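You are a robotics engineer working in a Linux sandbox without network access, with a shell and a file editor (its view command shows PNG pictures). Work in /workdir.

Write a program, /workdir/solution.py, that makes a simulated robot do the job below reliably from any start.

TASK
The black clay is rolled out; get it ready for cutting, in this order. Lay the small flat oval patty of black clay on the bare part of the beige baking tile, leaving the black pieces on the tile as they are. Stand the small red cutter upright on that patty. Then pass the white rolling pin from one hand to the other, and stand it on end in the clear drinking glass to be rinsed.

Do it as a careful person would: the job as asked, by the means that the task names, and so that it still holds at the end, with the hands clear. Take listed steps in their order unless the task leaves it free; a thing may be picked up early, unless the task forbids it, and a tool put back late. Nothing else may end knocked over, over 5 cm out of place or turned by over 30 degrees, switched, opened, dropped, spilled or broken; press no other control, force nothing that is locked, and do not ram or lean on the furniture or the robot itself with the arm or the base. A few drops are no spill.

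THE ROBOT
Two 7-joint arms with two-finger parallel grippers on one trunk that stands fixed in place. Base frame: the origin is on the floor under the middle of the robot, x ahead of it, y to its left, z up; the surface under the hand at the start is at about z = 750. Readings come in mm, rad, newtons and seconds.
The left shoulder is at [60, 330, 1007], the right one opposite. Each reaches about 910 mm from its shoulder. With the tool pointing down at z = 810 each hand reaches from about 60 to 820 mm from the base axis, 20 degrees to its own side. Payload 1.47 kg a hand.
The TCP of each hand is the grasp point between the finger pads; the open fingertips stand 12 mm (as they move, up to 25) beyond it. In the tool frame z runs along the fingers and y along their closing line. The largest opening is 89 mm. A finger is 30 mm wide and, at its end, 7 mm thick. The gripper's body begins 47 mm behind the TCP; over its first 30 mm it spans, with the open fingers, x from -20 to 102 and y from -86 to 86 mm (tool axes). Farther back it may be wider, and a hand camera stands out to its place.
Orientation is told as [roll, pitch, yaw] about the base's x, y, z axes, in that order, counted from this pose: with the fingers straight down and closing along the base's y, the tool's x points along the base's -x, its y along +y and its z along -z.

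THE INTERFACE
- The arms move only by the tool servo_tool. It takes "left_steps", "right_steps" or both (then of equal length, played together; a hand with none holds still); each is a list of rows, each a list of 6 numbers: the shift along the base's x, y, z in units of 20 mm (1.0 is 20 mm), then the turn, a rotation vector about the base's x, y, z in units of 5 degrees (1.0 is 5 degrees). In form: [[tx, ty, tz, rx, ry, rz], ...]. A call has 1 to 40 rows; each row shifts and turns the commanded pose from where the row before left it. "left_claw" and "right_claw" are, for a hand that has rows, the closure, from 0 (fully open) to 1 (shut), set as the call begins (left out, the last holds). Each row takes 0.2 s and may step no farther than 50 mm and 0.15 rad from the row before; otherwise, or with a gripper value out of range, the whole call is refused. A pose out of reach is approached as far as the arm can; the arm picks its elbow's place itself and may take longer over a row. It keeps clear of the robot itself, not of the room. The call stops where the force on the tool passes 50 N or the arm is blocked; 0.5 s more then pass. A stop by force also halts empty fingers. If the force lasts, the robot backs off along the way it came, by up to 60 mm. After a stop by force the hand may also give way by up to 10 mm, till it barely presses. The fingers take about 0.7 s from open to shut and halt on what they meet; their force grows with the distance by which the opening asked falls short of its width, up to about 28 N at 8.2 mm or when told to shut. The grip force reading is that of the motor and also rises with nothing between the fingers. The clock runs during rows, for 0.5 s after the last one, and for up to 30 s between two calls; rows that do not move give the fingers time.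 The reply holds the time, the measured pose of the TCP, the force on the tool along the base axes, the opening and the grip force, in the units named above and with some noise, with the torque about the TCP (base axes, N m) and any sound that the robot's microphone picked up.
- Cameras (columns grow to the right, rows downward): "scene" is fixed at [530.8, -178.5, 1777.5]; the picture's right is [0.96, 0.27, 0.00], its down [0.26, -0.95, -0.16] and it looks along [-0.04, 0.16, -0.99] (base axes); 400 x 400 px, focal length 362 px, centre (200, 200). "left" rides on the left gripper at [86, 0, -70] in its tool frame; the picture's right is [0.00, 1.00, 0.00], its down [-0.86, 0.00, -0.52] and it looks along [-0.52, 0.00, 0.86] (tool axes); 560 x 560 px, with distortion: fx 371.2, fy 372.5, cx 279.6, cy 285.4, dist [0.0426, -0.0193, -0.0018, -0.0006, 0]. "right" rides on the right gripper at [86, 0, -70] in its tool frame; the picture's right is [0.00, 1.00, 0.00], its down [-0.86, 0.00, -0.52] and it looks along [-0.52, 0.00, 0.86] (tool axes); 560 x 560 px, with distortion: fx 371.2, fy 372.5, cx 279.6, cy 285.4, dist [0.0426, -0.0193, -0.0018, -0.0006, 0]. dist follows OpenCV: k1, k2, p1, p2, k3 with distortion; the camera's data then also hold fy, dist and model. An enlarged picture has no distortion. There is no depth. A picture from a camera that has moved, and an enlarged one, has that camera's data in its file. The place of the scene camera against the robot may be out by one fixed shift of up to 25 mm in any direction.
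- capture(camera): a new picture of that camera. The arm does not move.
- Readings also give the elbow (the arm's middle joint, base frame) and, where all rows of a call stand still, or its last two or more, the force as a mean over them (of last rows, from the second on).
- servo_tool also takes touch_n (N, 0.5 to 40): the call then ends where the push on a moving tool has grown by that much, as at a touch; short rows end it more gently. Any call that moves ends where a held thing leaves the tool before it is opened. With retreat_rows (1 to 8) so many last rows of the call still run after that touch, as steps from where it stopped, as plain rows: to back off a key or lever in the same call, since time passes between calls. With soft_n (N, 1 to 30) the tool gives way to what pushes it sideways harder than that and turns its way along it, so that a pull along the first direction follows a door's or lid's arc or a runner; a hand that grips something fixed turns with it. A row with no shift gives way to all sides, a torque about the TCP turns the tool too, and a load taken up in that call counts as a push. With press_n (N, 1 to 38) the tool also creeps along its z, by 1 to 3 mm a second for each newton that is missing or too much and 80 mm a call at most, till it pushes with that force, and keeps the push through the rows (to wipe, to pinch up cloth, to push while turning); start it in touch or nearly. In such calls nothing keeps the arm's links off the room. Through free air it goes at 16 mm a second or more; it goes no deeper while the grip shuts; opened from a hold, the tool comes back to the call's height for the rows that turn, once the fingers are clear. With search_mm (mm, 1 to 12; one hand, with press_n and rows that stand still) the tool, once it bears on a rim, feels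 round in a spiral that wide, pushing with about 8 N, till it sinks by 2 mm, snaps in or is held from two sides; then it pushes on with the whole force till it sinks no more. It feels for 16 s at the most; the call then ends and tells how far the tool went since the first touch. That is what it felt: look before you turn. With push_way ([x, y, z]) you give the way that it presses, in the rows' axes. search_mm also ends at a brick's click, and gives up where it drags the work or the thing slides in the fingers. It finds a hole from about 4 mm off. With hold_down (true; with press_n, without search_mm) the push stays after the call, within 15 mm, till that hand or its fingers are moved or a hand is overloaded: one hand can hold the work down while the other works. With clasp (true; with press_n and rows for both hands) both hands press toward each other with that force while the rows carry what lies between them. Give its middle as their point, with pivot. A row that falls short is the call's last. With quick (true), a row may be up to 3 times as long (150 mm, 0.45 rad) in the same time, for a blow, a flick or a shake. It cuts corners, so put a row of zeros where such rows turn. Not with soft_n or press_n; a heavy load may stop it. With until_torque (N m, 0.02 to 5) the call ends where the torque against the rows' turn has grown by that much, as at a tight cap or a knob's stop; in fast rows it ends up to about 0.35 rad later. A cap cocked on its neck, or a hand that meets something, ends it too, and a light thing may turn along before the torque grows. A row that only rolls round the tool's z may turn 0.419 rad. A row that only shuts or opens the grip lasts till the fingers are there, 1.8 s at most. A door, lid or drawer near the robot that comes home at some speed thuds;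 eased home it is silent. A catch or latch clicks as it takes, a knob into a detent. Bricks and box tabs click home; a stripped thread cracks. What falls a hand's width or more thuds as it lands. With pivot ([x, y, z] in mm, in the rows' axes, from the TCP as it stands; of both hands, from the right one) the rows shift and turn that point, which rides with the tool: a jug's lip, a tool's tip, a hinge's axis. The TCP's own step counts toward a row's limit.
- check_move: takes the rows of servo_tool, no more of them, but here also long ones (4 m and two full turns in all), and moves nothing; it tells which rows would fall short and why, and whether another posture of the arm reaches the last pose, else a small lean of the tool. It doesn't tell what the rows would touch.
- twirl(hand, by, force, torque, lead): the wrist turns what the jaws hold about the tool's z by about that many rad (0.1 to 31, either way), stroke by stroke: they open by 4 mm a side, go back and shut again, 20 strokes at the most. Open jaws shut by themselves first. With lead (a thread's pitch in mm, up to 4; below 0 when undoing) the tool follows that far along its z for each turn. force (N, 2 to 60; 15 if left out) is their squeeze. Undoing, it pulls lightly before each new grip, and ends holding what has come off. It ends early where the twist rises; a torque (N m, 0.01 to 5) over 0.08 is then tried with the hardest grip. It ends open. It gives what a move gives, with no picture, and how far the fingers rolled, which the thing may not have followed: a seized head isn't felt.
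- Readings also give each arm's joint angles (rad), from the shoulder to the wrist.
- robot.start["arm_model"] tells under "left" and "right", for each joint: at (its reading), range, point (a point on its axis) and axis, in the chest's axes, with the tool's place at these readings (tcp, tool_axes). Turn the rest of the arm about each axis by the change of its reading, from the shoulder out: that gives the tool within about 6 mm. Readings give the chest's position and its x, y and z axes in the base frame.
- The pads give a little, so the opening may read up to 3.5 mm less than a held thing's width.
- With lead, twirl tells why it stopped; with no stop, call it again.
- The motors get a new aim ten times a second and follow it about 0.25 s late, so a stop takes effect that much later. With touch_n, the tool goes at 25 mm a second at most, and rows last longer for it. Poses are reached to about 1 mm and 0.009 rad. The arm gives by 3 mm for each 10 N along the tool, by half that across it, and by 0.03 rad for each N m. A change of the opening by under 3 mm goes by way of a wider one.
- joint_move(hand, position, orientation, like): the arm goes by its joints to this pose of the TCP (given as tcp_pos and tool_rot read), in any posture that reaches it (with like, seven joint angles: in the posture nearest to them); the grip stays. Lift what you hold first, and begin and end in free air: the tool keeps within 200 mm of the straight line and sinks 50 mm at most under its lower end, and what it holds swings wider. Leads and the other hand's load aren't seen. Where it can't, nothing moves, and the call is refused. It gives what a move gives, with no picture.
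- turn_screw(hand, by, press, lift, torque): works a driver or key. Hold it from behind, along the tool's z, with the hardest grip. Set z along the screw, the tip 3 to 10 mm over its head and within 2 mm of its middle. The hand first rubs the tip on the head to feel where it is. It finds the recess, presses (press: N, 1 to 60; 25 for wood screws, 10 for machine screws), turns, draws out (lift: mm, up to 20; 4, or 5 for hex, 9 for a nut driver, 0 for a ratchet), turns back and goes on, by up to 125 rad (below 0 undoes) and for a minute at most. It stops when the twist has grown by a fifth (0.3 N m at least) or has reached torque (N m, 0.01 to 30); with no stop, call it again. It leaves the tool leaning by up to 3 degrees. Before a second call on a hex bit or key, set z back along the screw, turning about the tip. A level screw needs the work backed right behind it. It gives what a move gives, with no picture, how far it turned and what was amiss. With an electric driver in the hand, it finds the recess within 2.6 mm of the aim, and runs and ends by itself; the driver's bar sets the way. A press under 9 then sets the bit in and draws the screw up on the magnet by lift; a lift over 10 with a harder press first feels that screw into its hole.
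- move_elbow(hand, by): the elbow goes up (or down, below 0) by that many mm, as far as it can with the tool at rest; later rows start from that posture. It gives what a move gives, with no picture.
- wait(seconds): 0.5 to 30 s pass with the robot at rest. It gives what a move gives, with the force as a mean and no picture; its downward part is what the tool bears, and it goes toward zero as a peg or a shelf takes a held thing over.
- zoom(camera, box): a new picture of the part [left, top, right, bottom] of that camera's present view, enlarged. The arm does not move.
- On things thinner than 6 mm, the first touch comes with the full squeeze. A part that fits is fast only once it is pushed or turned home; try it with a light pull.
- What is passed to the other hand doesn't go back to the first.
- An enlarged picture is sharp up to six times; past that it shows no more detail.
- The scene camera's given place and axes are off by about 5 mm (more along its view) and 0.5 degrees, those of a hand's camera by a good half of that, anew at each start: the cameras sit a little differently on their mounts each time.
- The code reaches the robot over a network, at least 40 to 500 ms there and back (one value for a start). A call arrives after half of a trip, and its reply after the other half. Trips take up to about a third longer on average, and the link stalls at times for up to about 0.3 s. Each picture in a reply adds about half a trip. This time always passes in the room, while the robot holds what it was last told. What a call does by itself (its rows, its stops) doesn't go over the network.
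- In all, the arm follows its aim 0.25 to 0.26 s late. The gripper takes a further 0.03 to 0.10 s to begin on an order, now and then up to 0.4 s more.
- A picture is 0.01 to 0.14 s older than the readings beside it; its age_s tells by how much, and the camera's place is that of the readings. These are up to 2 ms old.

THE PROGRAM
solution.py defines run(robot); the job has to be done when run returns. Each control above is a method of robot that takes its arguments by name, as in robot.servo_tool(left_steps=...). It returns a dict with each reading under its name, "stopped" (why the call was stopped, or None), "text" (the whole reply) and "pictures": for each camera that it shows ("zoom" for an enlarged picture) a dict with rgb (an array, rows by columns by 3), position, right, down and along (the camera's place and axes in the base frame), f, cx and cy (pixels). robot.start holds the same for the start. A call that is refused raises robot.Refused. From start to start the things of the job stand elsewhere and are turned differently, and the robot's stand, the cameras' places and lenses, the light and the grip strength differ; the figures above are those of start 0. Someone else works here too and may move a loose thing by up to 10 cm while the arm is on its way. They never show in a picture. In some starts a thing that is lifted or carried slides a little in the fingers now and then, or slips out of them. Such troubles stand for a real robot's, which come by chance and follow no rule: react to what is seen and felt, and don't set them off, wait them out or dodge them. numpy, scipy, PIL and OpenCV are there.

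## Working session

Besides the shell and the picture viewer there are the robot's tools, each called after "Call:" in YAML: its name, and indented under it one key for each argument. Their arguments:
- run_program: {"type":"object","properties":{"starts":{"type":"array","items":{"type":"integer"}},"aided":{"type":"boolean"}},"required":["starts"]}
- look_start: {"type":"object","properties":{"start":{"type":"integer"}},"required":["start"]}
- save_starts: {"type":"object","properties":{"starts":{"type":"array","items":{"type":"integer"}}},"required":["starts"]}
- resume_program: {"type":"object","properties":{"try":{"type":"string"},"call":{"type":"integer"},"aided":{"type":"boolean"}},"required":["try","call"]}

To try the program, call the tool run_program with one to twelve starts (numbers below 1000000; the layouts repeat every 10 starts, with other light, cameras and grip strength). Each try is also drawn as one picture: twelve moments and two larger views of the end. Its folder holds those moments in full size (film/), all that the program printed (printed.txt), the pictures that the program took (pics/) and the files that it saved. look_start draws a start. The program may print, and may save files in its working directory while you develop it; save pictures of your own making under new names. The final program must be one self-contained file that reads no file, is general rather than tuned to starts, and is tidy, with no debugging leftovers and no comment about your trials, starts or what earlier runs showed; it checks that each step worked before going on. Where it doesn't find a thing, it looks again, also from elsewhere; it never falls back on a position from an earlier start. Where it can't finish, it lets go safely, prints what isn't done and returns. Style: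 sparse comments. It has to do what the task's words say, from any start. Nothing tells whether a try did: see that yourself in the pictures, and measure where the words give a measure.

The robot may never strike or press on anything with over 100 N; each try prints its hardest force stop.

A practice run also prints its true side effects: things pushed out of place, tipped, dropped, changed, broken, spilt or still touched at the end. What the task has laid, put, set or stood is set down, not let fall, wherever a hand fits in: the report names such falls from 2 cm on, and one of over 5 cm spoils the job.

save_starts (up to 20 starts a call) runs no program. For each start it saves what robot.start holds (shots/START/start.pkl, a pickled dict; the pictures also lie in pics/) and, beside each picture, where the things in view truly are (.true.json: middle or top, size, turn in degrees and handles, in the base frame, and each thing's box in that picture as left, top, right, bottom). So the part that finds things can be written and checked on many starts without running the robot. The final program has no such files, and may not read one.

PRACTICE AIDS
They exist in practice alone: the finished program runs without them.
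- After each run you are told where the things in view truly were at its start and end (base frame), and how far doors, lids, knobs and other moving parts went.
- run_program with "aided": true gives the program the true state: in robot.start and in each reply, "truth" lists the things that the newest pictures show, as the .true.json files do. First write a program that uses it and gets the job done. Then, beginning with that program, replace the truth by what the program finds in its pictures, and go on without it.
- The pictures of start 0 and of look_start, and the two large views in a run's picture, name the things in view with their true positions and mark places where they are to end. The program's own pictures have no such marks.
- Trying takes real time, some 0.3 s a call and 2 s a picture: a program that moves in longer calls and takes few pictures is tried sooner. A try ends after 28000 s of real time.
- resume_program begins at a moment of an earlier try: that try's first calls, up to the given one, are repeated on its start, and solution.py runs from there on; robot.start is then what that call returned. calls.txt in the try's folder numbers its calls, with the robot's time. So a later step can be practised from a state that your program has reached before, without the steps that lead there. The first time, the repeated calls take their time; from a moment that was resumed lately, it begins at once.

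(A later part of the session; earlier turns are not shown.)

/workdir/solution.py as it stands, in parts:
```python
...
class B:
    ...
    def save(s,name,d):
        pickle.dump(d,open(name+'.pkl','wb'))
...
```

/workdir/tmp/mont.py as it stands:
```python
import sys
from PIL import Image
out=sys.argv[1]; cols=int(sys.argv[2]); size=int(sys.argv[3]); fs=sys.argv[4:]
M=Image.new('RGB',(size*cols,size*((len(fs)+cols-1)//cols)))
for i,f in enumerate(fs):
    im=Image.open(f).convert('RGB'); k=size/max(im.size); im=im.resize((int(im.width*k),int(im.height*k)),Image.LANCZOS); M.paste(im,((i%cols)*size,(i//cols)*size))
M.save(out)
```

```bash
cd /workdir; cat > tmp/base.py <<'E'
import numpy as np, cv2, pickle, time
from scipy.spatial.transform import Rotation as Rot
R0=np.diag([-1.,1.,-1.])
def ori(yaw=0,tilt=0):
    return (Rot.from_euler('z',yaw,degrees=True)*Rot.from_euler('y',-tilt,degrees=True)).as_matrix()@R0
def tip(o): return float(np.interp(o,[0,18,31,44,62,89],[24.8,25.3,25.1,23.8,20.5,12.5]))
class B:
    def __init__(s,robot):
        s.r=robot; s.last=robot.start; s.n=0; s.cmd={h:s.pose(h) for h in('left','right')}
    def pose(s,h): return np.array(s.last[h+'_tcp_pos']), Rot.from_euler('xyz',s.last[h+'_tool_rot']).as_matrix()@R0
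    def rows(s,h,p,R,step=30,turn=0.11):
        p0,Ra=s.cmd[h]; R=Ra if R is None else R
        d=np.array(p)-p0; w=Rot.from_matrix(R@Ra.T).as_rotvec()
        n=int(max(1,np.ceil(np.linalg.norm(d)/step),np.ceil(np.linalg.norm(w)/turn)))
        return [list(map(float,np.r_[d/n/20,np.degrees(w)/n/5]))]*n
    def show(s,t,h):
        L=s.last; print(t,h,L[h+'_tcp_pos'],L[h+'_tool_rot'],'o',L[h+'_opening'],'F',L[h+'_wrist_force'],'M',L[h+'_moment'],'gf',L[h+'_gripper_force'],(L['stopped'] or '')[:30],L['time_s'],[l for l in L['text'].split('\n') if 'sound' in l or 'hear' in l])
    def move(s,h,p,R=None,op=None,step=30,**k):
        a={h+'_steps':s.rows(h,p,R,step)}
        if op is not None: a[h+'_claw']=float(np.clip(1-op/89,0,1))
        s.last=s.r.servo_tool(**a,**k)
        s.cmd[h]=(np.array(p,float),s.cmd[h][1] if R is None else R)
        if s.last['stopped']: s.cmd[h]=(s.pose(h)[0],s.cmd[h][1])
        s.show('move %s'%np.round(p,1),h)
        return s.last
    def grip(s,h,op,n=1):
        s.last=s.r.servo_tool(**{h+'_steps':[[0]*6]*n,h+'_claw':float(np.clip(1-op/89,0,1))}); s.show('grip %.1f'%op,h)
    def wait(s,h,t=1): s.last=s.r.wait(seconds=t); s.show('wait',h)
    def fine(s,h,p):
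        for i in range(2):
            e=np.array(p)-s.pose(h)[0]; s.move(h,s.cmd[h][0]+e)
    def truth(s,name,cam='right'):
        r=s.r.capture(camera=cam)
        for t in r['truth']:
            if t['name']==name: print('TRUE',t); return t
E
cat tmp/base.py > solution.py; cat >> solution.py <<'E'
def run(robot):
    b=B(robot); T={}
    tr=robot.start['truth']
    for t in tr: T.setdefault(t['name'],t)
    P=np.array(T['black clay patty']['centre']); tile=np.array(T['baking tile']['top']); C=np.array(T['red dot cutter']['centre'])
    pin=T['rolling pin']; G=np.array(T['rinse glass']['centre'])
    h='right'
    b.move(h,[P[0],P[1],800],ori(10),op=29); b.fine(h,[P[0],P[1],790])
    b.move(h,[P[0],P[1],770],step=2,touch_n=2)
    b.move(h,b.cmd[h][0]+[0,0,1.0]); b.grip(h,17); b.wait(h)
    b.truth('black clay patty')
    b.move(h,b.cmd[h][0]+[0,0,25],step=8); b.wait(h); b.truth('black clay patty')
    robot.zoom(camera=h,box=[180,270,380,470])
    b.move(h,[tile[0],tile[1],800]); b.move(h,[tile[0],tile[1],770],step=2,touch_n=2); b.grip(h,30)
    b.move(h,[tile[0],tile[1],830]); P=np.array(b.truth('black clay patty')['centre'])
    robot.zoom(camera=h,box=[200,220,360,380])
    b.move(h,[C[0],C[1],830],ori(90),op=28); robot.zoom(camera=h,box=[200,220,360,380])
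    b.move(h,[C[0],C[1]+5,800]); b.fine(h,[C[0],C[1]+5,795]); b.move(h,[C[0],C[1]+5,779],step=4); b.grip(h,8); b.wait(h)
    b.move(h,b.cmd[h][0]+[0,0,45],step=8); b.truth('red dot cutter'); robot.zoom(camera=h,box=[200,290,360,450])
    b.move(h,[P[0],P[1]+5,824]); b.fine(h,[P[0],P[1]+5,800]); robot.zoom(camera=h,box=[200,290,360,450])
    b.move(h,[P[0],P[1]+5,780],step=2,touch_n=1.5); b.wait(h); b.truth('red dot cutter'); b.grip(h,26)
    b.move(h,b.cmd[h][0]+[0,0,45],step=8); b.truth('red dot cutter'); robot.zoom(camera=h,box=[200,220,360,380])
    c=np.array(pin['centre']); yaw=(pin['yaw']+45)%180-45
    b.move(h,[c[0],c[1],840],ori(yaw),op=44); b.move(h,[c[0],c[1],779],step=8); b.grip(h,0); b.wait(h)
    b.move(h,[c[0],c[1],900],step=15); b.wait(h,2); b.truth('rolling pin')
    b.move(h,[520,-200,930],ori(yaw/2+30,30)); b.move(h,[560,0,940],ori(60,90)); b.wait(h,2)
    h='left'
    b.move(h,[450,200,1100],ori(90,0)); b.move(h,[500,150,1120],ori(145,-33),op=60)
    b.truth('rolling pin','left')
    d=ori(145,-33)[:,2]; q=np.array([560,0,1025.])+ori(60,90)[:,2]*0
    b.move(h,q-70*d); b.truth('rolling pin','left'); robot.capture(camera='scene');  robot.capture(camera='right')
    b.move(h,q,step=10); b.grip(h,0); b.wait(h); b.show('','right'); b.grip('right',70); b.wait(h,2)
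    b.move('right',b.cmd['right'][0]-90*ori(60,90)[:,2]); b.truth('rolling pin','right')
    az=np.degrees(np.arctan2(G[1]-330,G[0]-60))
    b.move(h,[560,0,1070]); b.move(h,[G[0]-40,G[1],1070],ori(180+az,-33)); b.truth('rolling pin','left')
    b.move(h,[G[0],G[1],1070]); b.truth('rolling pin','left'); 
    b.move(h,[G[0],G[1],985],step=15); b.move(h,[G[0],G[1],945],step=2,touch_n=2); b.wait(h,2); b.truth('rolling pin','left')
    b.grip(h,34); b.wait(h); b.truth('rolling pin','left'); b.grip(h,70);  b.wait(h); b.truth('rolling pin','left')
    b.move(h,b.cmd[h][0]-90*b.cmd[h][1][:,2],step=10); b.wait(h,3); b.truth('rolling pin','left')
E
```

```text
(no output)
```

Call:
run_program:
  starts: [0]
  aided: true

```text
start 0: the program ran to its end; ended at 109 s after 82 calls; force stops 0; side effects: none; picture: runs/003_start0/film.png
truly, at the start (base frame, mm): black clay patty middle [396.0, -257.0, 753.0]; baking tile top [437.0, -145.0, 756.0], turned -90.0 degrees; red dot cutter middle [524.0, -243.0, 756.0], turned -90.0 degrees; rolling pin middle [480.0, -320.0, 764.0], turned -90.0 degrees; rinse glass middle [690.0, 120.0, 797.0], turned -179.0 degrees; oval steel scraper middle [395.0, -301.0, 752.0], turned 8.0 degrees; daisy charm middle [356.0, -25.0, 758.0], turned -90.0 degrees; daisy charm middle [341.0, -37.0, 758.0], turned -90.0 degrees; daisy charm middle [374.0, -26.0, 758.0], turned -90.0 degrees; daisy charm middle [357.0, -44.0, 758.0], turned -90.0 degrees; daisy charm middle [391.0, -23.0, 758.0], turned -90.0 degrees; daisy charm middle [342.0, -55.0, 758.0], turned -90.0 degrees; daisy charm middle [375.0, -44.0, 758.0], turned -90.0 degrees; daisy charm middle [358.0, -61.0, 758.0], turned -90.0 degrees; daisy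 charm middle [392.0, -40.0, 758.0], turned -90.0 degrees; two-flower charm middle [409.0, -29.0, 758.0], turned -160.0 degrees
truly, at the end (base frame, mm): black clay patty middle [403.0, -149.0, 759.0]; baking tile top [437.0, -145.0, 756.0], turned -90.0 degrees; red dot cutter middle [431.0, -145.0, 763.0], turned -87.0 degrees; rolling pin middle [690.0, 128.0, 876.0], turned -101.0 degrees; rinse glass middle [690.0, 120.0, 797.0], turned -179.0 degrees; ochre clay lump middle [521.0, -89.0, 758.0]; plain black clay disc middle [484.0, -84.0, 758.0]; plain black clay disc middle [483.0, -69.0, 758.0]; plain black clay disc middle [483.0, -53.0, 758.0]; plain black clay disc middle [470.0, -84.0, 758.0]; plain black clay disc middle [470.0, -67.0, 758.0]; crumpled violet clay lump middle [564.0, -98.0, 758.0]; plain black clay disc middle [470.0, -52.0, 758.0]; purple clay slab middle [526.0, -38.0, 755.0]; plain black clay disc middle [474.0, -38.0, 758.0]; plain black clay disc middle [456.0, -81.0, 758.0]
t_top_z': [823.0, 1048.0]}
move [ 560    0 1070] left [558.8, 2.1, 1070.1] [0.002, 0.574, 2.534] o 27.6 F [-0.2, -0.2, -1.5] M [-0.02, -0.01, -0.02] gf 27.5  84.8 []
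move [ 650.  120. 1070.] left [649.2, 122.5, 1071.7] [-0.002, 0.58, 2.822] o 27.6 F [-0.1, 0.3, -1.6] M [-0.02, 0.01, -0.01] gf 27.6  87.2 []
TRUE {'name': 'rolling pin', 'centre': [648.0, 123.0, 982.0], 'size': [225.0, 28.0, 28.0], 'yaw': 65.0, 'tilt': 91, 'foot_top_z': [869.0, 1094.0]}
move [ 690.  120. 1070.] left [688.9, 122.5, 1071.9] [-0.002, 0.58, 2.822] o 27.6 F [0.7, 0.3, -1.8] M [0.02, 0.01, 0.01] gf 27.7  88.3 []
TRUE {'name': 'rolling pin', 'centre': [688.0, 123.0, 982.0], 'size': [225.0, 28.0, 28.0], 'yaw': 63.0, 'tilt': 91, 'foot_top_z': [869.0, 1095.0]}
move [690. 120. 985.] left [689.3, 122.5, 985.4] [-0.002, 0.58, 2.822] o 27.6 F [0.6, 0.2, -1.9] M [0.01, 0.0, -0.03] gf 27.7  91.0 []
move [690. 120. 945.] left [689.9, 121.8, 966.3] [-0.002, 0.582, 2.822] o 27.6 F [1.1, 0.1, -0.3] M [-0.03, -0.03, 0.01] gf 28.1 stopped in row 12 (left hand): 94.0 []
wait left [689.9, 121.7, 966.3] [-0.003, 0.58, 2.822] o 27.6 F [0.6, 0.2, -0.3] M [0.05, 0.01, -0.02] gf 28.0  96.6 []
TRUE {'name': 'rolling pin', 'centre': [689.0, 123.0, 876.0], 'size': [225.0, 28.0, 28.0], 'yaw': 76.0, 'tilt': 90, 'foot_top_z': [764.0, 989.0]}
grip 34.0 left [689.9, 121.8, 966.3] [-0.004, 0.577, 2.822] o 33.8 F [-0.8, 0.9, 0.9] M [-0.01, 0.03, 0.05] gf 0.0  97.9 []
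wait left [689.9, 121.8, 966.3] [-0.004, 0.579, 2.822] o 33.8 F [-0.6, -0.5, 0.1] M [0.0, -0.03, 0.02] gf 0.1  99.5 []
TRUE {'name': 'rolling pin', 'centre': [689.0, 125.0, 876.0], 'size': [225.0, 28.0, 28.0], 'yaw': -83.0, 'tilt': 89, 'foot_top_z': [763.0, 989.0]}
grip 70.0 left [689.9, 121.7, 966.3] [-0.004, 0.579, 2.822] o 69.6 F [0.5, -0.2, 0.2] M [0.02, 0.02, 0.03] gf 0.1  100.8 []
wait left [689.9, 121.7, 966.3] [-0.004, 0.579, 2.822] o 69.6 F [0.8, 0.4, 0.8] M [0.02, 0.03, 0.0] gf 0.1  102.4 []
TRUE {'name': 'rolling pin', 'centre': [690.0, 128.0, 876.0], 'size': [225.0, 28.0, 28.0], 'yaw': -101.0, 'tilt': 88, 'foot_top_z': [763.0, 989.0]}
move [ 643.4  137.3 1041.8] left [643.1, 137.3, 1043.6] [-0.004, 0.579, 2.822] o 69.6 F [0.3, 1.0, 0.7] M [0.03, 0.01, -0.01] gf 0.2  104.9 []
wait left [643.3, 137.1, 1043.6] [-0.004, 0.579, 2.822] o 69.6 F [0.1, -0.3, -0.1] M [0.02, -0.02, 0.0] gf 0.1  108.5 []
TRUE {'name': 'rolling pin', 'centre': [690.0, 128.0, 876.0], 'size': [225.0, 28.0, 28.0], 'yaw': -101.0, 'tilt': 88, 'foot_top_z': [763.0, 989.0]}
```

```bash
cd /workdir; head -58 runs/003_start0/printed.txt | cut -c1-215; python3 tmp/mont.py tmp/a.png 4 400 $(ls runs/003_start0/pics/*zoom.png)
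```

```text
move [ 396. -257.  800.] right [394.8, -257.3, 800.9] [-0.002, 0.004, 0.174] o 28.7 F [-0.6, 0.2, -0.4] M [0.05, 0.0, 0.01] gf 0.1  3.2 []
move [ 397.2 -256.7  789.1] right [396.4, -257.9, 789.3] [0.0, 0.002, 0.173] o 28.7 F [0.0, 0.0, -0.4] M [-0.01, -0.01, 0.0] gf 0.1  4.0 []
move [ 396.8 -255.8  789.8] right [396.0, -256.0, 790.3] [-0.002, 0.002, 0.174] o 28.7 F [1.0, 0.0, 0.3] M [0.0, -0.01, 0.0] gf 0.1  4.8 []
move [ 396. -257.  770.] right [396.3, -256.2, 775.0] [0.0, 0.002, 0.174] o 28.7 F [0.3, -0.5, 0.7] M [0.02, 0.02, 0.04] gf 0.1 stopped in row 9 (right hand): 7.2 []
move [ 396.3 -256.2  776. ] right [396.3, -256.0, 776.1] [0.0, 0.0, 0.173] o 28.7 F [0.2, -0.4, -0.9] M [-0.01, 0.01, 0.01] gf 0.1  8.0 []
grip 17.0 right [396.4, -256.0, 776.2] [0.0, 0.002, 0.173] o 18.5 F [-0.2, -0.1, 0.0] M [0.02, -0.02, 0.0] gf 4.3  9.0 []
wait right [396.3, -256.1, 776.1] [0.0, 0.002, 0.173] o 18.5 F [0.4, 0.2, 0.0] M [-0.02, 0.01, -0.01] gf 4.2  10.5 []
TRUE {'name': 'black clay patty', 'centre': [396.0, -257.0, 753.0], 'corners': [[417.0, -258.0, 753.0], [418.0, -249.0, 753.0], [376.0, -253.0, 754.0], [376.0, -266.0, 753.0]], 'top_z': 757.0}
move [ 396.3 -256.2  801. ] right [395.8, -255.7, 802.6] [-0.002, 0.0, 0.173] o 18.5 F [0.0, 0.3, -0.2] M [0.0, 0.02, -0.01] gf 5.0  12.1 []
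wait right [395.7, -255.7, 802.4] [0.0, 0.002, 0.173] o 18.5 F [0.5, 0.5, -1.1] M [0.02, -0.01, 0.01] gf 4.3  13.7 []
TRUE {'name': 'black clay patty', 'centre': [395.0, -256.0, 779.0], 'corners': [[417.0, -258.0, 780.0], [417.0, -249.0, 780.0], [375.0, -253.0, 780.0], [376.0, -266.0, 779.0]], 'top_z': 783.0}
move [ 437. -145.  800.] right [437.1, -145.7, 800.1] [-0.004, 0.004, 0.173] o 18.5 F [0.4, -0.9, 0.0] M [-0.01, 0.01, 0.03] gf 4.0  15.3 []
move [ 437. -145.  770.] right [437.4, -145.8, 781.9] [0.0, 0.002, 0.173] o 18.1 F [-0.5, 0.7, 0.7] M [0.03, 0.01, 0.02] gf 3.7 stopped in row 12 (right hand) 18.3 []
grip 30.0 right [437.2, -145.6, 781.9] [0.0, 0.002, 0.173] o 29.8 F [-0.5, -0.3, -0.3] M [0.01, 0.02, -0.01] gf 0.1  19.3 []
move [ 437. -145.  830.] right [436.8, -145.0, 830.5] [0.0, 0.0, 0.173] o 29.8 F [0.8, -1.0, -0.6] M [0.01, 0.02, -0.02] gf 0.0  20.3 []
TRUE {'name': 'black clay patty', 'centre': [437.0, -146.0, 759.0], 'corners': [[458.0, -147.0, 759.0], [459.0, -138.0, 760.0], [417.0, -143.0, 760.0], [418.0, -156.0, 759.0]], 'top_z': 763.0}
move [ 524. -243.  830.] right [523.7, -241.9, 829.5] [0.0, 0.002, 1.573] o 28.0 F [-0.1, -0.2, 0.6] M [-0.01, -0.01, 0.02] gf 0.0  23.9 []
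move [ 524. -238.  800.] right [523.5, -237.0, 799.4] [0.0, 0.004, 1.571] o 28.0 F [0.6, 0.2, 0.1] M [-0.04, -0.01, 0.0] gf 0.1  25.1 []
move [ 524.5 -239.   795.6] right [523.7, -237.8, 795.2] [-0.002, 0.002, 1.571] o 28.0 F [-0.7, -0.2, 0.0] M [0.01, 0.02, 0.0] gf 0.0  25.9 []
move [ 524.8 -239.2  795.4] right [524.4, -237.6, 795.3] [0.0, 0.002, 1.571] o 28.0 F [-0.4, -0.8, 0.1] M [-0.04, 0.01, -0.05] gf 0.1  26.8 []
move [ 524. -238.  779.] right [522.9, -237.1, 778.9] [-0.002, 0.002, 1.571] o 28.0 F [-1.1, 0.1, 0.3] M [-0.03, -0.03, -0.02] gf 0.1  28.4 []
grip 8.0 right [522.7, -237.1, 778.7] [-0.002, 0.002, 1.571] o 12.8 F [0.4, -0.8, 1.0] M [0.02, 0.01, 0.01] gf 12.4  29.5 []
wait right [522.7, -237.1, 778.7] [-0.002, 0.002, 1.571] o 12.8 F [0.3, 0.5, 0.2] M [-0.03, -0.01, 0.01] gf 13.4  31.1 []
move [ 524. -238.  824.] right [522.1, -237.9, 824.6] [-0.002, 0.002, 1.571] o 12.8 F [0.1, -1.0, -0.1] M [0.01, -0.02, 0.01] gf 12.8  32.9 []
TRUE {'name': 'red dot cutter', 'centre': [522.0, -244.0, 802.0], 'size': [18.0, 13.0, 13.0], 'yaw': -90.0, 'tilt': 0, 'foot_top_z': [796.0, 809.0]}
move [ 437. -141.  824.] right [435.5, -141.4, 823.0] [0.0, 0.002, 1.571] o 12.8 F [0.1, 0.0, -0.2] M [0.0, 0.01, 0.0] gf 12.8  35.0 []
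move [ 438.5 -140.6  801. ] right [437.9, -141.8, 800.3] [-0.002, 0.002, 1.569] o 12.8 F [0.0, 0.6, -0.3] M [0.0, -0.01, 0.03] gf 13.1  35.8 []
move [ 437.6 -139.8  800.7] right [437.1, -139.7, 800.4] [-0.002, 0.002, 1.571] o 12.8 F [-0.1, -0.3, -0.6] M [-0.01, -0.02, 0.0] gf 13.0  36.6 []
move [ 437. -141.  780.] right [437.4, -139.7, 786.6] [-0.002, 0.002, 1.571] o 12.8 F [0.1, -0.2, 1.1] M [0.03, 0.02, -0.03] gf 13.0 stopped in row 10 (right hand) 39.3 []
wait right [436.6, -140.0, 786.9] [-0.002, 0.002, 1.571] o 12.8 F [-0.7, 0.6, 1.4] M [0.01, -0.01, 0.05] gf 13.1  40.9 []
TRUE {'name': 'red dot cutter', 'centre': [437.0, -146.0, 765.0], 'size': [18.0, 13.0, 13.0], 'yaw': -90.0, 'tilt': 0, 'foot_top_z': [758.0, 771.0]}
grip 26.0 right [436.7, -140.0, 786.7] [-0.002, 0.002, 1.571] o 26.0 F [0.3, -0.1, 1.3] M [0.04, -0.01, 0.01] gf 0.0  42.0 []
move [ 437.4 -139.7  831.6] right [436.1, -139.5, 831.5] [-0.002, 0.002, 1.571] o 26.0 F [-0.4, -0.2, 0.1] M [-0.03, 0.02, -0.01] gf 0.0  43.8 []
TRUE {'name': 'red dot cutter', 'centre': [431.0, -145.0, 763.0], 'size': [18.0, 13.0, 13.0], 'yaw': -87.0, 'tilt': 10, 'foot_top_z': [756.0, 771.0]}
move [ 480. -320.  840.] right [479.6, -319.4, 839.2] [0.0, 0.0, 1.571] o 44.0 F [0.4, 0.6, 0.1] M [-0.03, -0.01, 0.02] gf 0.1  46.0 []
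move [ 480. -320.  779.] right [478.5, -320.0, 778.8] [0.0, 0.002, 1.569] o 44.0 F [-0.4, 0.7, 0.5] M [0.02, -0.01, 0.02] gf 0.1  48.2 []
grip 0.0 right [478.7, -319.8, 779.1] [-0.002, 0.002, 1.571] o 27.2 F [0.0, 0.4, 0.6] M [0.02, 0.02, 0.06] gf 28.0  49.4 []
wait right [478.7, -319.7, 779.1] [-0.002, 0.002, 1.569] o 27.2 F [0.9, 0.9, 0.9] M [-0.11, -0.03, 0.01] gf 28.7  51.0 []
move [ 480. -320.  900.] right [478.4, -320.4, 899.3] [0.0, 0.002, 1.569] o 27.2 F [-0.8, -0.8, -0.1] M [0.01, -0.02, 0.01] gf 27.8  53.4 []
wait right [478.4, -320.1, 899.4] [-0.002, 0.002, 1.571] o 27.2 F [-0.2, 0.4, -0.9] M [0.01, -0.01, -0.03] gf 27.4  56.0 []
TRUE {'name': 'rolling pin', 'centre': [478.0, -321.0, 884.0], 'size': [225.0, 28.0, 28.0], 'yaw': -90.0, 'tilt': 1, 'foot_top_z': [870.0, 898.0]}
move [ 520 -200  930] right [519.6, -200.0, 930.4] [-0.001, -0.524, 1.311] o 27.2 F [-0.1, 0.4, -1.2] M [0.03, 0.0, 0.0] gf 28.0  57.9 []
move [560   0 940] right [558.1, -0.1, 938.5] [1.365, -1.567, -0.316] o 27.2 F [-0.6, 0.6, -0.8] M [0.03, 0.03, -0.02] gf 27.9  60.5 []
wait right [557.7, -0.2, 938.8] [1.239, -1.569, -0.19] o 27.2 F [0.5, 0.5, -0.9] M [-0.01, 0.05, -0.02] gf 27.5  63.1 []
move [ 450  200 1100] left [449.6, 200.7, 1100.4] [0.004, 0.002, 1.573] o 89.0 F [0.2, 0.4, 0.6] M [-0.02, 0.01, 0.04] gf 0.1  66.7 []
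move [ 500  150 1120] left [499.5, 150.3, 1120.8] [-0.002, 0.572, 2.527] o 59.8 F [-0.1, -0.6, -0.4] M [0.01, -0.01, 0.03] gf 0.1  69.5 []
TRUE {'name': 'rolling pin', 'centre': [565.0, 13.0, 938.0], 'size': [225.0, 28.0, 28.0], 'yaw': 112.0, 'tilt': 90, 'foot_top_z': [826.0, 1051.0]}
move [ 528.8   21.9 1083.7] left [530.0, 22.8, 1085.1] [-0.003, 0.574, 2.528] o 59.8 F [-0.7, -0.7, -0.2] M [0.03, -0.03, -0.04] gf 0.0  71.3 []
TRUE {'name': 'rolling pin', 'centre': [565.0, 13.0, 938.0], 'size': [225.0, 28.0, 28.0], 'yaw': 111.0, 'tilt': 90, 'foot_top_z': [826.0, 1051.0]}
move [ 560.    0. 1025.] left [560.1, 1.5, 1026.6] [-0.002, 0.576, 2.529] o 59.8 F [-0.6, -0.5, -0.3] M [0.01, 0.0, 0.0] gf 0.0  74.1 []
grip 0.0 left [564.2, 7.1, 1026.8] [-0.012, 0.576, 2.534] o 27.6 F [4.2, 7.0, 1.2] M [0.31, -0.18, 0.02] gf 27.9  75.4 []
wait left [564.1, 7.1, 1026.7] [-0.016, 0.576, 2.534] o 27.6 F [4.8, 7.4, 0.4] M [0.24, -0.26, -0.13] gf 27.1  77.0 []
 right [556.7, -3.5, 937.1] [2.496, -1.567, -1.447] o 27.2 F [-5.6, -6.8, -1.4] M [0.35, -0.07, 0.15] gf 28.0  77.0 []
grip 70.0 right [555.0, -5.4, 936.1] [2.314, -1.569, -1.269] o 69.9 F [0.2, -0.3, 0.4] M [0.01, 0.01, -0.01] gf 0.0  79.1 []
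wait left [560.0, 1.3, 1025.7] [0.002, 0.574, 2.534] o 27.6 F [-1.1, -0.1, 0.5] M [-0.03, 0.0, 0.02] gf 27.9  81.7 []
move [515.  -77.9 940. ] right [513.8, -78.9, 940.6] [2.339, -1.569, -1.295] o 69.9 F [-0.7, 0.3, -0.5] M [0.03, -0.02, 0.01] gf 0.1  83.7 []
TRUE {'name': 'rolling pin', 'centre': [559.0, 2.0, 936.0], 'size': [225.0, 28.0, 28.0], 'yaw': 85.0, 'tilt': 90, 'foot_top_z': [823.0, 1048.0]}
move [ 560    0 1070] left [558.8, 2.1, 1070.1] [0.002, 0.574, 2.534] o 27.6 F [-0.2, -0.2, -1.5] M [-0.02, -0.01, -0.02] gf 27.5  84.8 []
```

View /workdir/tmp/a.png

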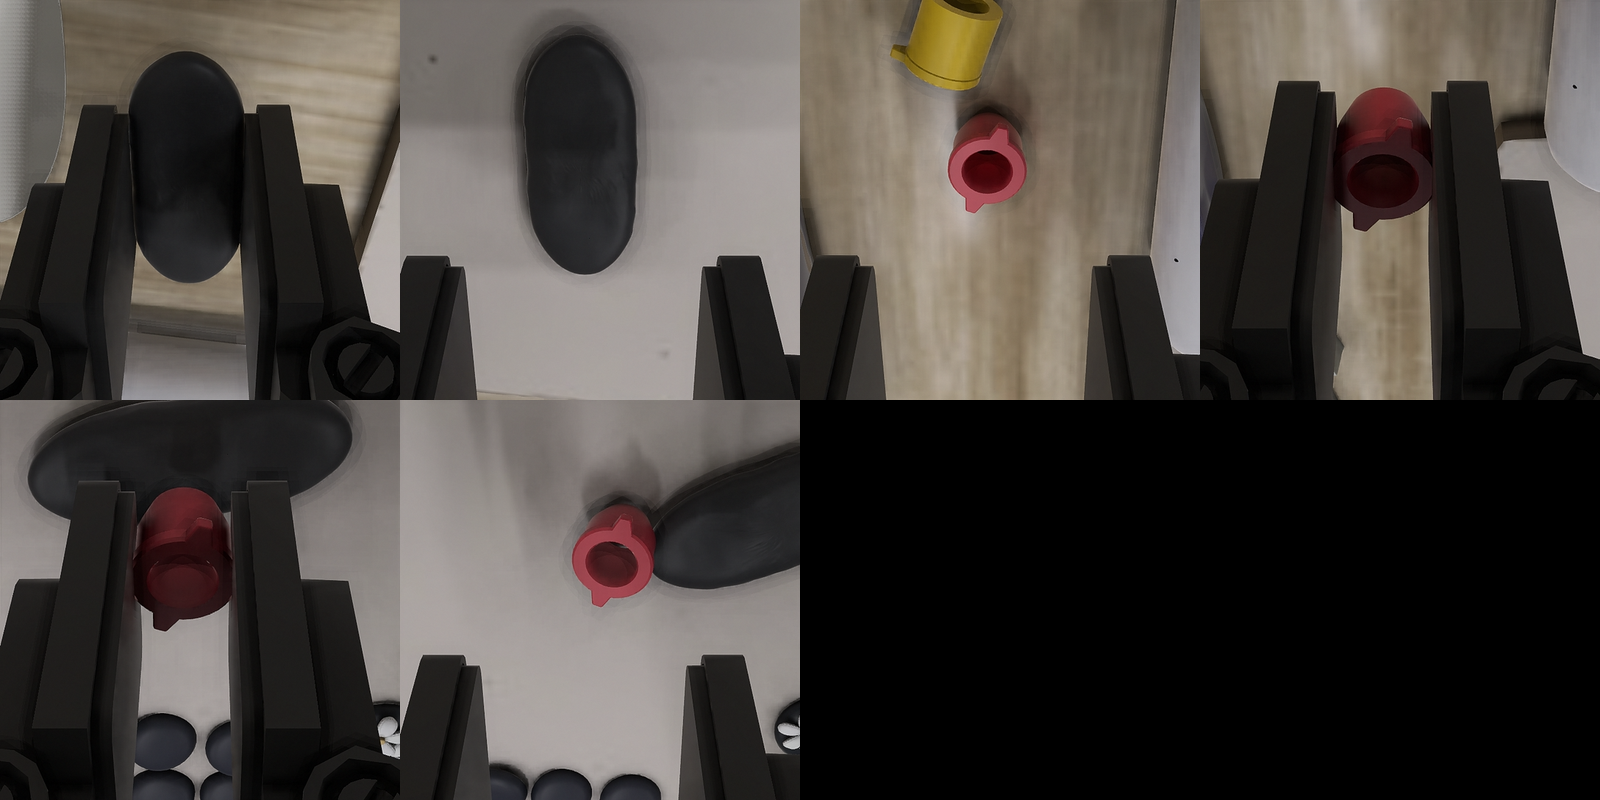

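```bash
cd /workdir; ls runs/003_start0/film runs/003_start0/pics | tr '\n' ' '; grep -n "" runs/003_start0/calls.txt | sed -n 28,42p | cut -c1-100; python3 tmp/mont.py tmp/a.png 4 420 $(ls runs/003_start0/pics/*_left.png | sed -n '2,5p;9p') $(ls runs/003_start0/pics/*_scene.png | tail -1) $(ls runs/003_start0/pics/*_right.png | tail -2)
```

```text
runs/003_start0/film: 00_0s.png 01_14s.png 02_19s.png 03_31s.png 04_42s.png 05_53s.png 06_60s.png 07_72s.png 08_84s.png 09_97s.png 10_102s.png 11_109s.png  runs/003_start0/pics: 000_left.json 000_left.png 000_right.json 000_right.png 000_scene.json 000_scene.png 009_right.json 009_right.png 013_right.json 013_right.png 014_zoom.json 014_zoom.png 020_right.json 020_right.png 021_zoom.json 021_zoom.png 023_zoom.json 023_zoom.png 033_right.json 033_right.png 034_zoom.json 034_zoom.png 039_zoom.json 039_zoom.png 042_right.json 042_right.png 046_right.json 046_right.png 047_zoom.json 047_zoom.png 056_right.json 056_right.png 064_left.json 064_left.png 066_left.json 066_left.png 067_scene.json 067_scene.png 068_right.json 068_right.png 077_right.json 077_right.png 080_left.json 080_left.png 082_left.json 082_left.png 088_left.json 088_left.png 091_left.json 091_left.png 095_left.json 095_left.png 099_left.json 099_left.png 28:28 33.1 s capture
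29:29 33.2 s zoom
30:30 35.0 s servo_tool
31:31 35.8 s servo_tool
32:32 36.6 s servo_tool
33:33 36.7 s zoom
34:34 39.3 s servo_tool
35:35 40.9 s wait
36:36 40.9 s capture
37:37 42.0 s servo_tool
38:38 43.8 s servo_tool
39:39 43.9 s capture
40:40 44.0 s zoom
41:41 46.0 s servo_tool
42:42 48.2 s servo_tool
```

View /workdir/tmp/a.png

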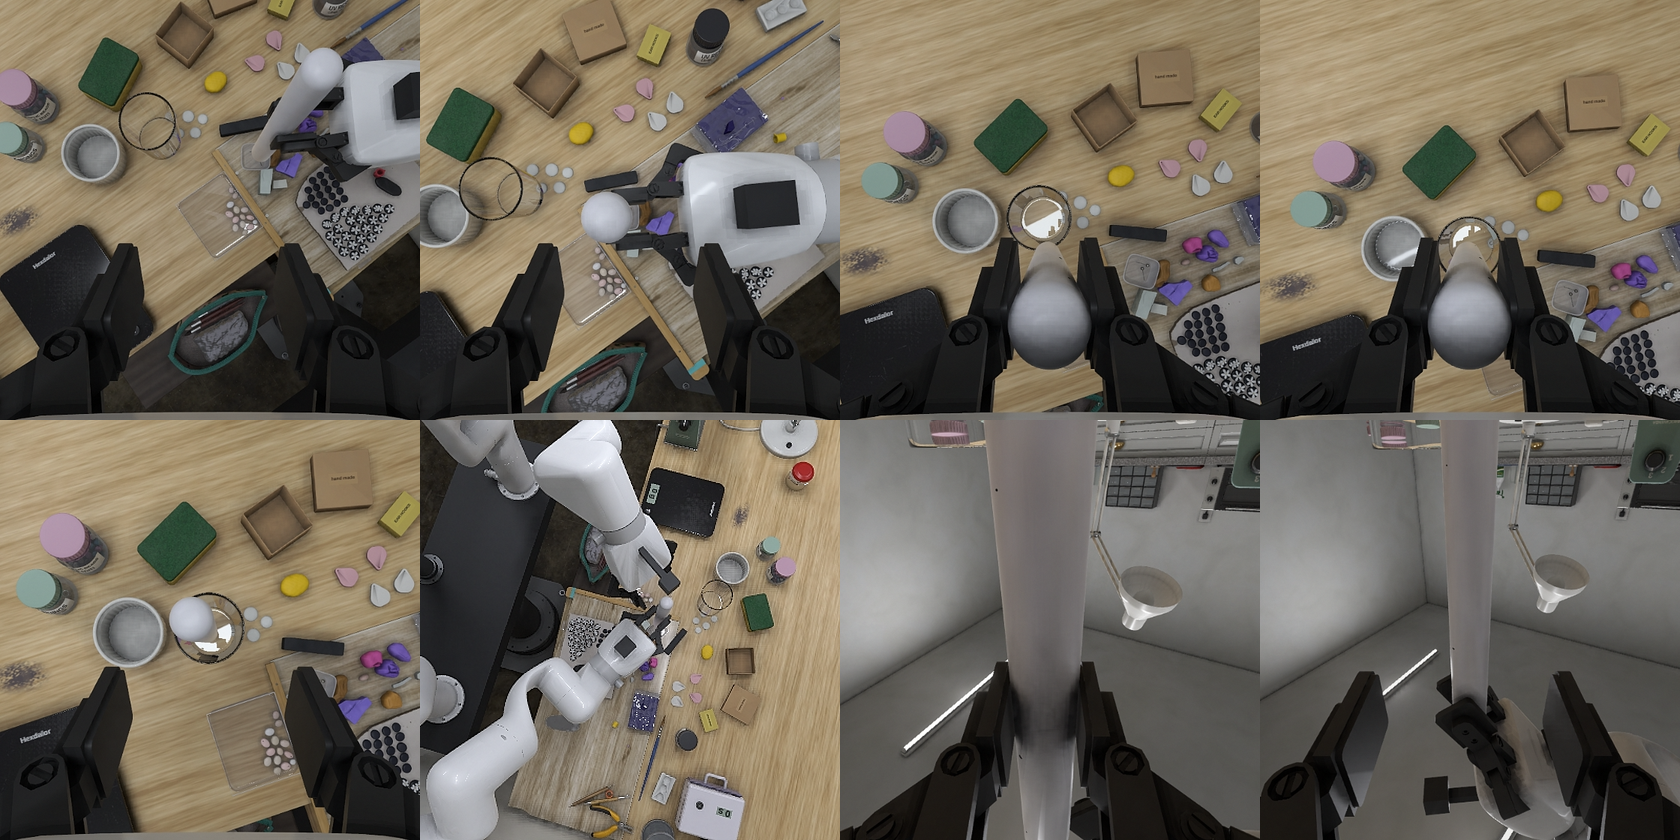

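View /workdir/runs/003_start0/film.png

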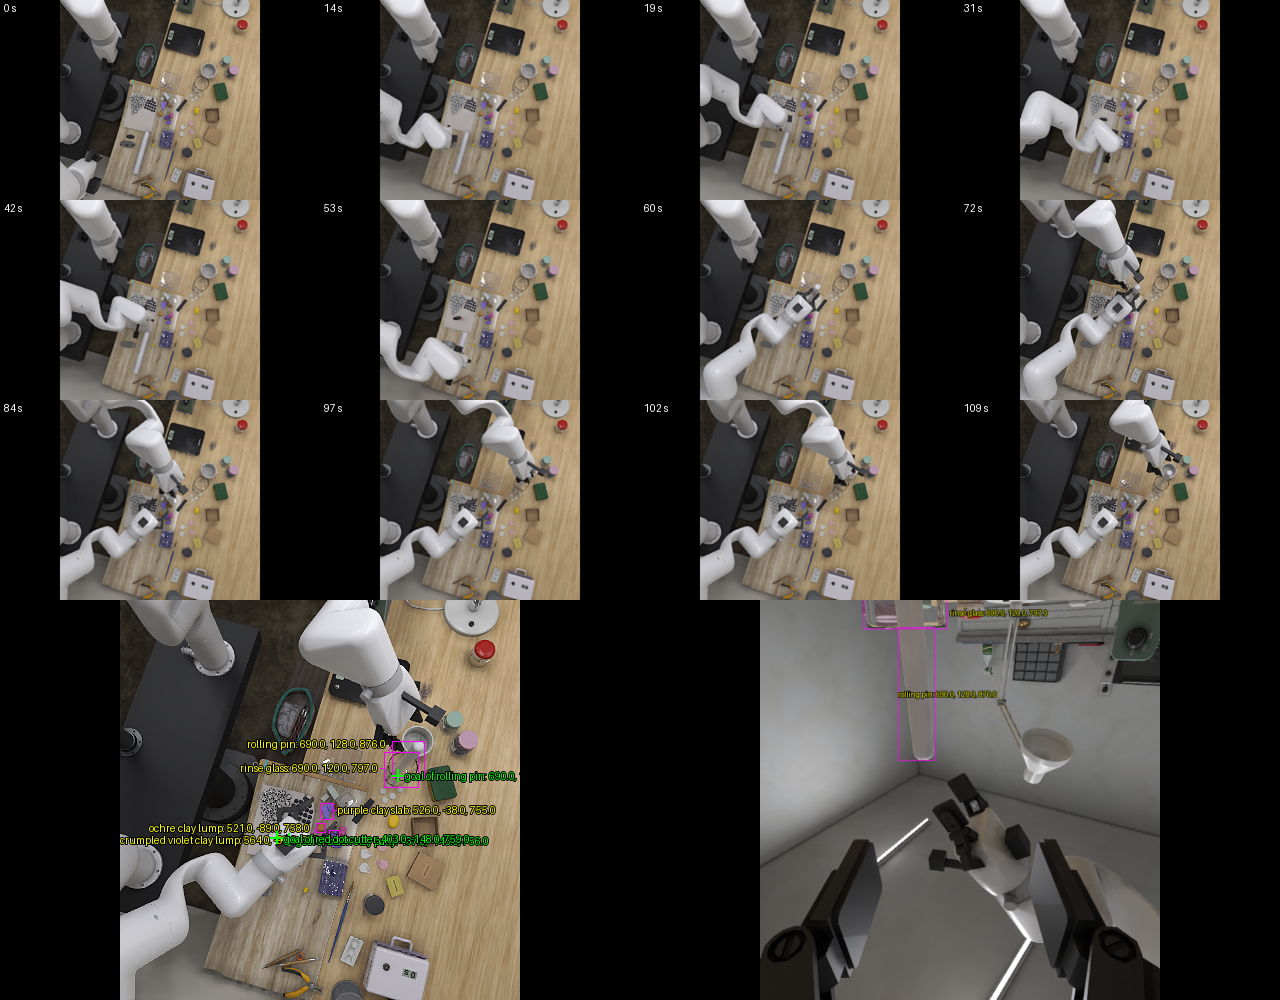

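```bash
cd /workdir; cat tmp/base.py > solution.py; cat >> solution.py <<'E'
def both(b):
    r=b.r.capture(camera='right')
    for t in r['truth']:
        if t['name'] in('red dot cutter','black clay patty'): print('   ',{k:v for k,v in t.items() if k not in('size','box','name')})
def run(robot):
    b=B(robot); h='right'
    b.last=robot.wait(seconds=0.5); b.cmd[h]=b.pose(h)
    p=b.cmd[h][0].copy(); both(b)
    for z in (793,791.5,790.5):
        b.move(h,[p[0],p[1],z],step=2); b.wait(h); both(b)
    b.grip(h,17); b.wait(h); both(b)
    b.grip(h,22); b.wait(h); both(b)
    b.move(h,[p[0],p[1],815],step=5); both(b); robot.zoom(camera=h,box=[200,250,360,410])
    b.wait(h,10); both(b); b.wait(h,30); both(b); robot.zoom(camera=h,box=[200,250,360,410])
    b.move(h,[p[0],p[1]-10,830],ori(90,45),op=80); robot.zoom(camera=h,box=[200,0,360,160]); both(b)
E
```

```text
(no output)
```

Call:
resume_program:
  try: "003_start0"
  call: 32
  aided: true

```text
start 0: the program ran to its end; ended at 97 s after 28 calls; force stops 0; side effects: cutter red tipped; picture: runs/004_start0/film.png
truly, at the start (base frame, mm): black clay patty middle [396.0, -257.0, 753.0]; baking tile top [437.0, -145.0, 756.0], turned -90.0 degrees; red dot cutter middle [524.0, -243.0, 756.0], turned -90.0 degrees; rolling pin middle [480.0, -320.0, 764.0], turned -90.0 degrees; rinse glass middle [690.0, 120.0, 797.0], turned -179.0 degrees; oval steel scraper middle [395.0, -301.0, 752.0], turned 8.0 degrees; daisy charm middle [356.0, -25.0, 758.0], turned -90.0 degrees; daisy charm middle [341.0, -37.0, 758.0], turned -90.0 degrees; daisy charm middle [374.0, -26.0, 758.0], turned -90.0 degrees; daisy charm middle [357.0, -44.0, 758.0], turned -90.0 degrees; daisy charm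 middle [391.0, -23.0, 758.0], turned -90.0 degrees; daisy charm middle [342.0, -55.0, 758.0], turned -90.0 degrees; daisy charm middle [375.0, -44.0, 758.0], turned -90.0 degrees; daisy charm middle [358.0, -61.0, 758.0], turned -90.0 degrees; daisy charm middle [392.0, -40.0, 758.0], turned -90.0 degrees; two-flower charm middle [409.0, -29.0, 758.0], turned -160.0 degrees
truly, at the end (base frame, mm): black clay patty middle [423.0, -147.0, 759.0]; baking tile top [437.0, -145.0, 756.0], turned -90.0 degrees; red dot cutter middle [444.0, -113.0, 762.0], turned 163.0 degrees; rolling pin middle [480.0, -320.0, 764.0], turned -90.0 degrees; rinse glass middle [690.0, 120.0, 797.0], turned -179.0 degrees; baking tile middle [414.0, -111.0, 753.0], turned -90.0 degrees; two-flower charm middle [382.0, -114.0, 758.0], turned -150.0 degrees; two-flower charm middle [390.0, -98.0, 758.0], turned -60.0 degrees; daisy charm middle [371.0, -129.0, 758.0], turned -90.0 degrees; plain black clay disc middle [442.0, -80.0, 758.0]; plain black clay disc middle [456.0, -81.0, 758.0]; plain black clay disc middle [427.0, -78.0, 758.0]; plain black clay disc middle [470.0, -84.0, 758.0]; two-flower charm middle [401.0, -81.0, 758.0], turned -100.0 degrees; plain black clay disc middle [484.0, -84.0, 758.0]; daisy charm middle [364.0, -112.0, 758.0], turned -90.0 degrees
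.6, 0.6, -0.5] M [0.0, -0.01, -0.02] gf 0.1  47.0 []
wait right [437.0, -139.4, 791.0] [-0.002, 0.002, 1.571] o 16.9 F [0.3, -0.9, 0.0] M [-0.01, -0.02, -0.02] gf 0.0  48.6 []
    {'centre': [423.0, -147.0, 759.0], 'corners': [[444.0, -147.0, 759.0], [441.0, -136.0, 759.0], [402.0, -145.0, 760.0], [404.0, -158.0, 759.0]], 'top_z': 763.0}
    {'centre': [438.0, -145.0, 769.0], 'yaw': -90.0, 'tilt': 2, 'foot_top_z': [762.0, 775.0]}
grip 22.0 right [437.0, -139.4, 791.0] [-0.002, 0.002, 1.571] o 22.1 F [0.6, -0.1, 0.3] M [0.03, 0.01, 0.02] gf 0.0  49.7 []
wait right [437.0, -139.4, 791.0] [-0.002, 0.002, 1.571] o 22.1 F [0.0, -0.3, 0.5] M [0.01, -0.02, 0.01] gf 0.0  51.3 []
    {'centre': [423.0, -147.0, 759.0], 'corners': [[444.0, -147.0, 759.0], [441.0, -136.0, 759.0], [402.0, -145.0, 760.0], [404.0, -158.0, 759.0]], 'top_z': 763.0}
    {'centre': [438.0, -142.0, 769.0], 'yaw': -96.0, 'tilt': 3, 'foot_top_z': [762.0, 775.0]}
move [ 437.  -139.8  815. ] right [436.8, -139.1, 815.0] [-0.002, 0.002, 1.571] o 22.1 F [0.6, 0.1, 0.4] M [-0.03, 0.01, 0.01] gf 0.1  53.0 []
    {'centre': [423.0, -147.0, 759.0], 'corners': [[444.0, -147.0, 759.0], [441.0, -136.0, 760.0], [402.0, -145.0, 760.0], [404.0, -158.0, 759.0]], 'top_z': 763.0}
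    {'centre': [444.0, -113.0, 762.0], 'yaw': 163.0, 'tilt': 86, 'foot_top_z': [751.0, 774.0]}
wait right [436.6, -139.1, 814.9] [-0.002, 0.002, 1.571] o 22.1 F [0.6, 0.3, 0.0] M [0.01, -0.02, 0.0] gf 0.1  63.9 []
    {'centre': [423.0, -147.0, 759.0], 'corners': [[444.0, -147.0, 759.0], [441.0, -136.0, 760.0], [402.0, -145.0, 760.0], [404.0, -158.0, 759.0]], 'top_z': 763.0}
    {'centre': [444.0, -113.0, 762.0], 'yaw': 163.0, 'tilt': 86, 'foot_top_z': [751.0, 774.0]}
wait right [436.6, -139.1, 814.9] [-0.002, 0.002, 1.571] o 22.1 F [0.0, 0.2, 1.4] M [0.01, 0.04, 0.02] gf 0.0  94.6 []
    {'centre': [423.0, -147.0, 759.0], 'corners': [[444.0, -147.0, 759.0], [441.0, -136.0, 760.0], [402.0, -145.0, 760.0], [404.0, -158.0, 759.0]], 'top_z': 763.0}
    {'centre': [444.0, -113.0, 762.0], 'yaw': 163.0, 'tilt': 86, 'foot_top_z': [751.0, 774.0]}
move [ 437.  -149.8  830. ] right [436.8, -148.3, 830.7] [0.002, -0.785, 1.573] o 79.8 F [-0.7, -0.2, -0.1] M [0.03, 0.04, 0.01] gf 0.0  97.1 []
    {'centre': [423.0, -147.0, 759.0], 'corners': [[444.0, -147.0, 759.0], [441.0, -136.0, 760.0], [402.0, -145.0, 760.0], [404.0, -158.0, 759.0]], 'top_z': 763.0}
    {'centre': [444.0, -113.0, 762.0], 'yaw': 163.0, 'tilt': 86, 'foot_top_z': [751.0, 774.0]}
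```

```bash
cd /workdir; head -16 runs/004_start0/printed.txt | cut -c1-215; ls runs/004_start0/pics | grep png | tr '\n' ' '; python3 - <<'E'
from PIL import Image
import glob
fs=sorted(glob.glob('runs/004_start0/pics/*_right.png'))[-10:]
print(fs)
M=Image.new('RGB',(300*5,600))
for i,f in enumerate(fs): M.paste(Image.open(f).crop((190,250,370,430)).resize((300,300),Image.LANCZOS),((i%5)*300,(i//5)*300))
M.save('tmp/a.png')
E
```

```text
    {'centre': [437.0, -146.0, 759.0], 'corners': [[458.0, -147.0, 759.0], [459.0, -138.0, 760.0], [417.0, -143.0, 760.0], [418.0, -156.0, 759.0]], 'top_z': 763.0}
    {'centre': [437.0, -145.0, 778.0], 'yaw': -90.0, 'tilt': 0, 'foot_top_z': [772.0, 785.0]}
move [ 437.  -139.8  793. ] right [436.9, -139.5, 793.3] [-0.002, 0.002, 1.571] o 12.7 F [0.7, -0.8, 1.4] M [0.0, 0.03, 0.0] gf 12.8  39.2 []
wait right [437.0, -139.5, 793.5] [-0.002, 0.002, 1.571] o 12.7 F [0.4, -0.6, -0.1] M [0.02, 0.01, 0.01] gf 13.1  40.8 []
    {'centre': [437.0, -146.0, 759.0], 'corners': [[458.0, -147.0, 759.0], [459.0, -138.0, 760.0], [417.0, -143.0, 760.0], [418.0, -156.0, 759.0]], 'top_z': 763.0}
    {'centre': [437.0, -145.0, 771.0], 'yaw': -90.0, 'tilt': 0, 'foot_top_z': [765.0, 778.0]}
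move [ 437.  -139.8  791.5] right [437.0, -139.4, 791.9] [-0.002, 0.002, 1.571] o 12.7 F [0.9, 0.2, 0.2] M [0.02, -0.01, -0.01] gf 13.1  41.8 []
wait right [437.0, -139.4, 792.0] [-0.002, 0.002, 1.571] o 12.7 F [0.3, -1.0, 0.2] M [0.04, 0.03, -0.01] gf 12.9  43.4 []
    {'centre': [437.0, -146.0, 759.0], 'corners': [[458.0, -147.0, 760.0], [459.0, -138.0, 760.0], [417.0, -143.0, 760.0], [418.0, -156.0, 759.0]], 'top_z': 763.0}
    {'centre': [437.0, -145.0, 770.0], 'yaw': -90.0, 'tilt': 0, 'foot_top_z': [763.0, 776.0]}
move [ 437.  -139.8  790.5] right [437.1, -139.5, 791.0] [-0.002, 0.002, 1.571] o 12.7 F [0.6, -0.7, -0.2] M [0.01, 0.04, -0.01] gf 12.9  44.3 []
wait right [437.0, -139.4, 791.0] [-0.002, 0.002, 1.571] o 12.7 F [0.3, -0.6, -0.6] M [-0.01, 0.01, 0.03] gf 12.9  45.9 []
    {'centre': [423.0, -147.0, 759.0], 'corners': [[444.0, -147.0, 759.0], [440.0, -136.0, 760.0], [402.0, -145.0, 760.0], [404.0, -158.0, 759.0]], 'top_z': 763.0}
    {'centre': [437.0, -145.0, 769.0], 'yaw': -90.0, 'tilt': 0, 'foot_top_z': [762.0, 775.0]}
grip 17.0 right [437.0, -139.4, 791.0] [-0.002, 0.002, 1.571] o 16.9 F [0.6, 0.6, -0.5] M [0.0, -0.01, -0.02] gf 0.1  47.0 []
wait right [437.0, -139.4, 791.0] [-0.002, 0.002, 1.571] o 16.9 F [0.3, -0.9, 0.0] M [-0.01, -0.02, -0.02] gf 0.0  48.6 []
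041_right.png 044_right.png 048_right.png 051_right.png 055_right.png 058_right.png 061_right.png 062_zoom.png 065_right.png 068_right.png 069_zoom.png 071_zoom.png 072_right.png ['runs/004_start0/pics/041_right.png', 'runs/004_start0/pics/044_right.png', 'runs/004_start0/pics/048_right.png', 'runs/004_start0/pics/051_right.png', 'runs/004_start0/pics/055_right.png', 'runs/004_start0/pics/058_right.png', 'runs/004_start0/pics/061_right.png', 'runs/004_start0/pics/065_right.png', 'runs/004_start0/pics/068_right.png', 'runs/004_start0/pics/072_right.png']
```

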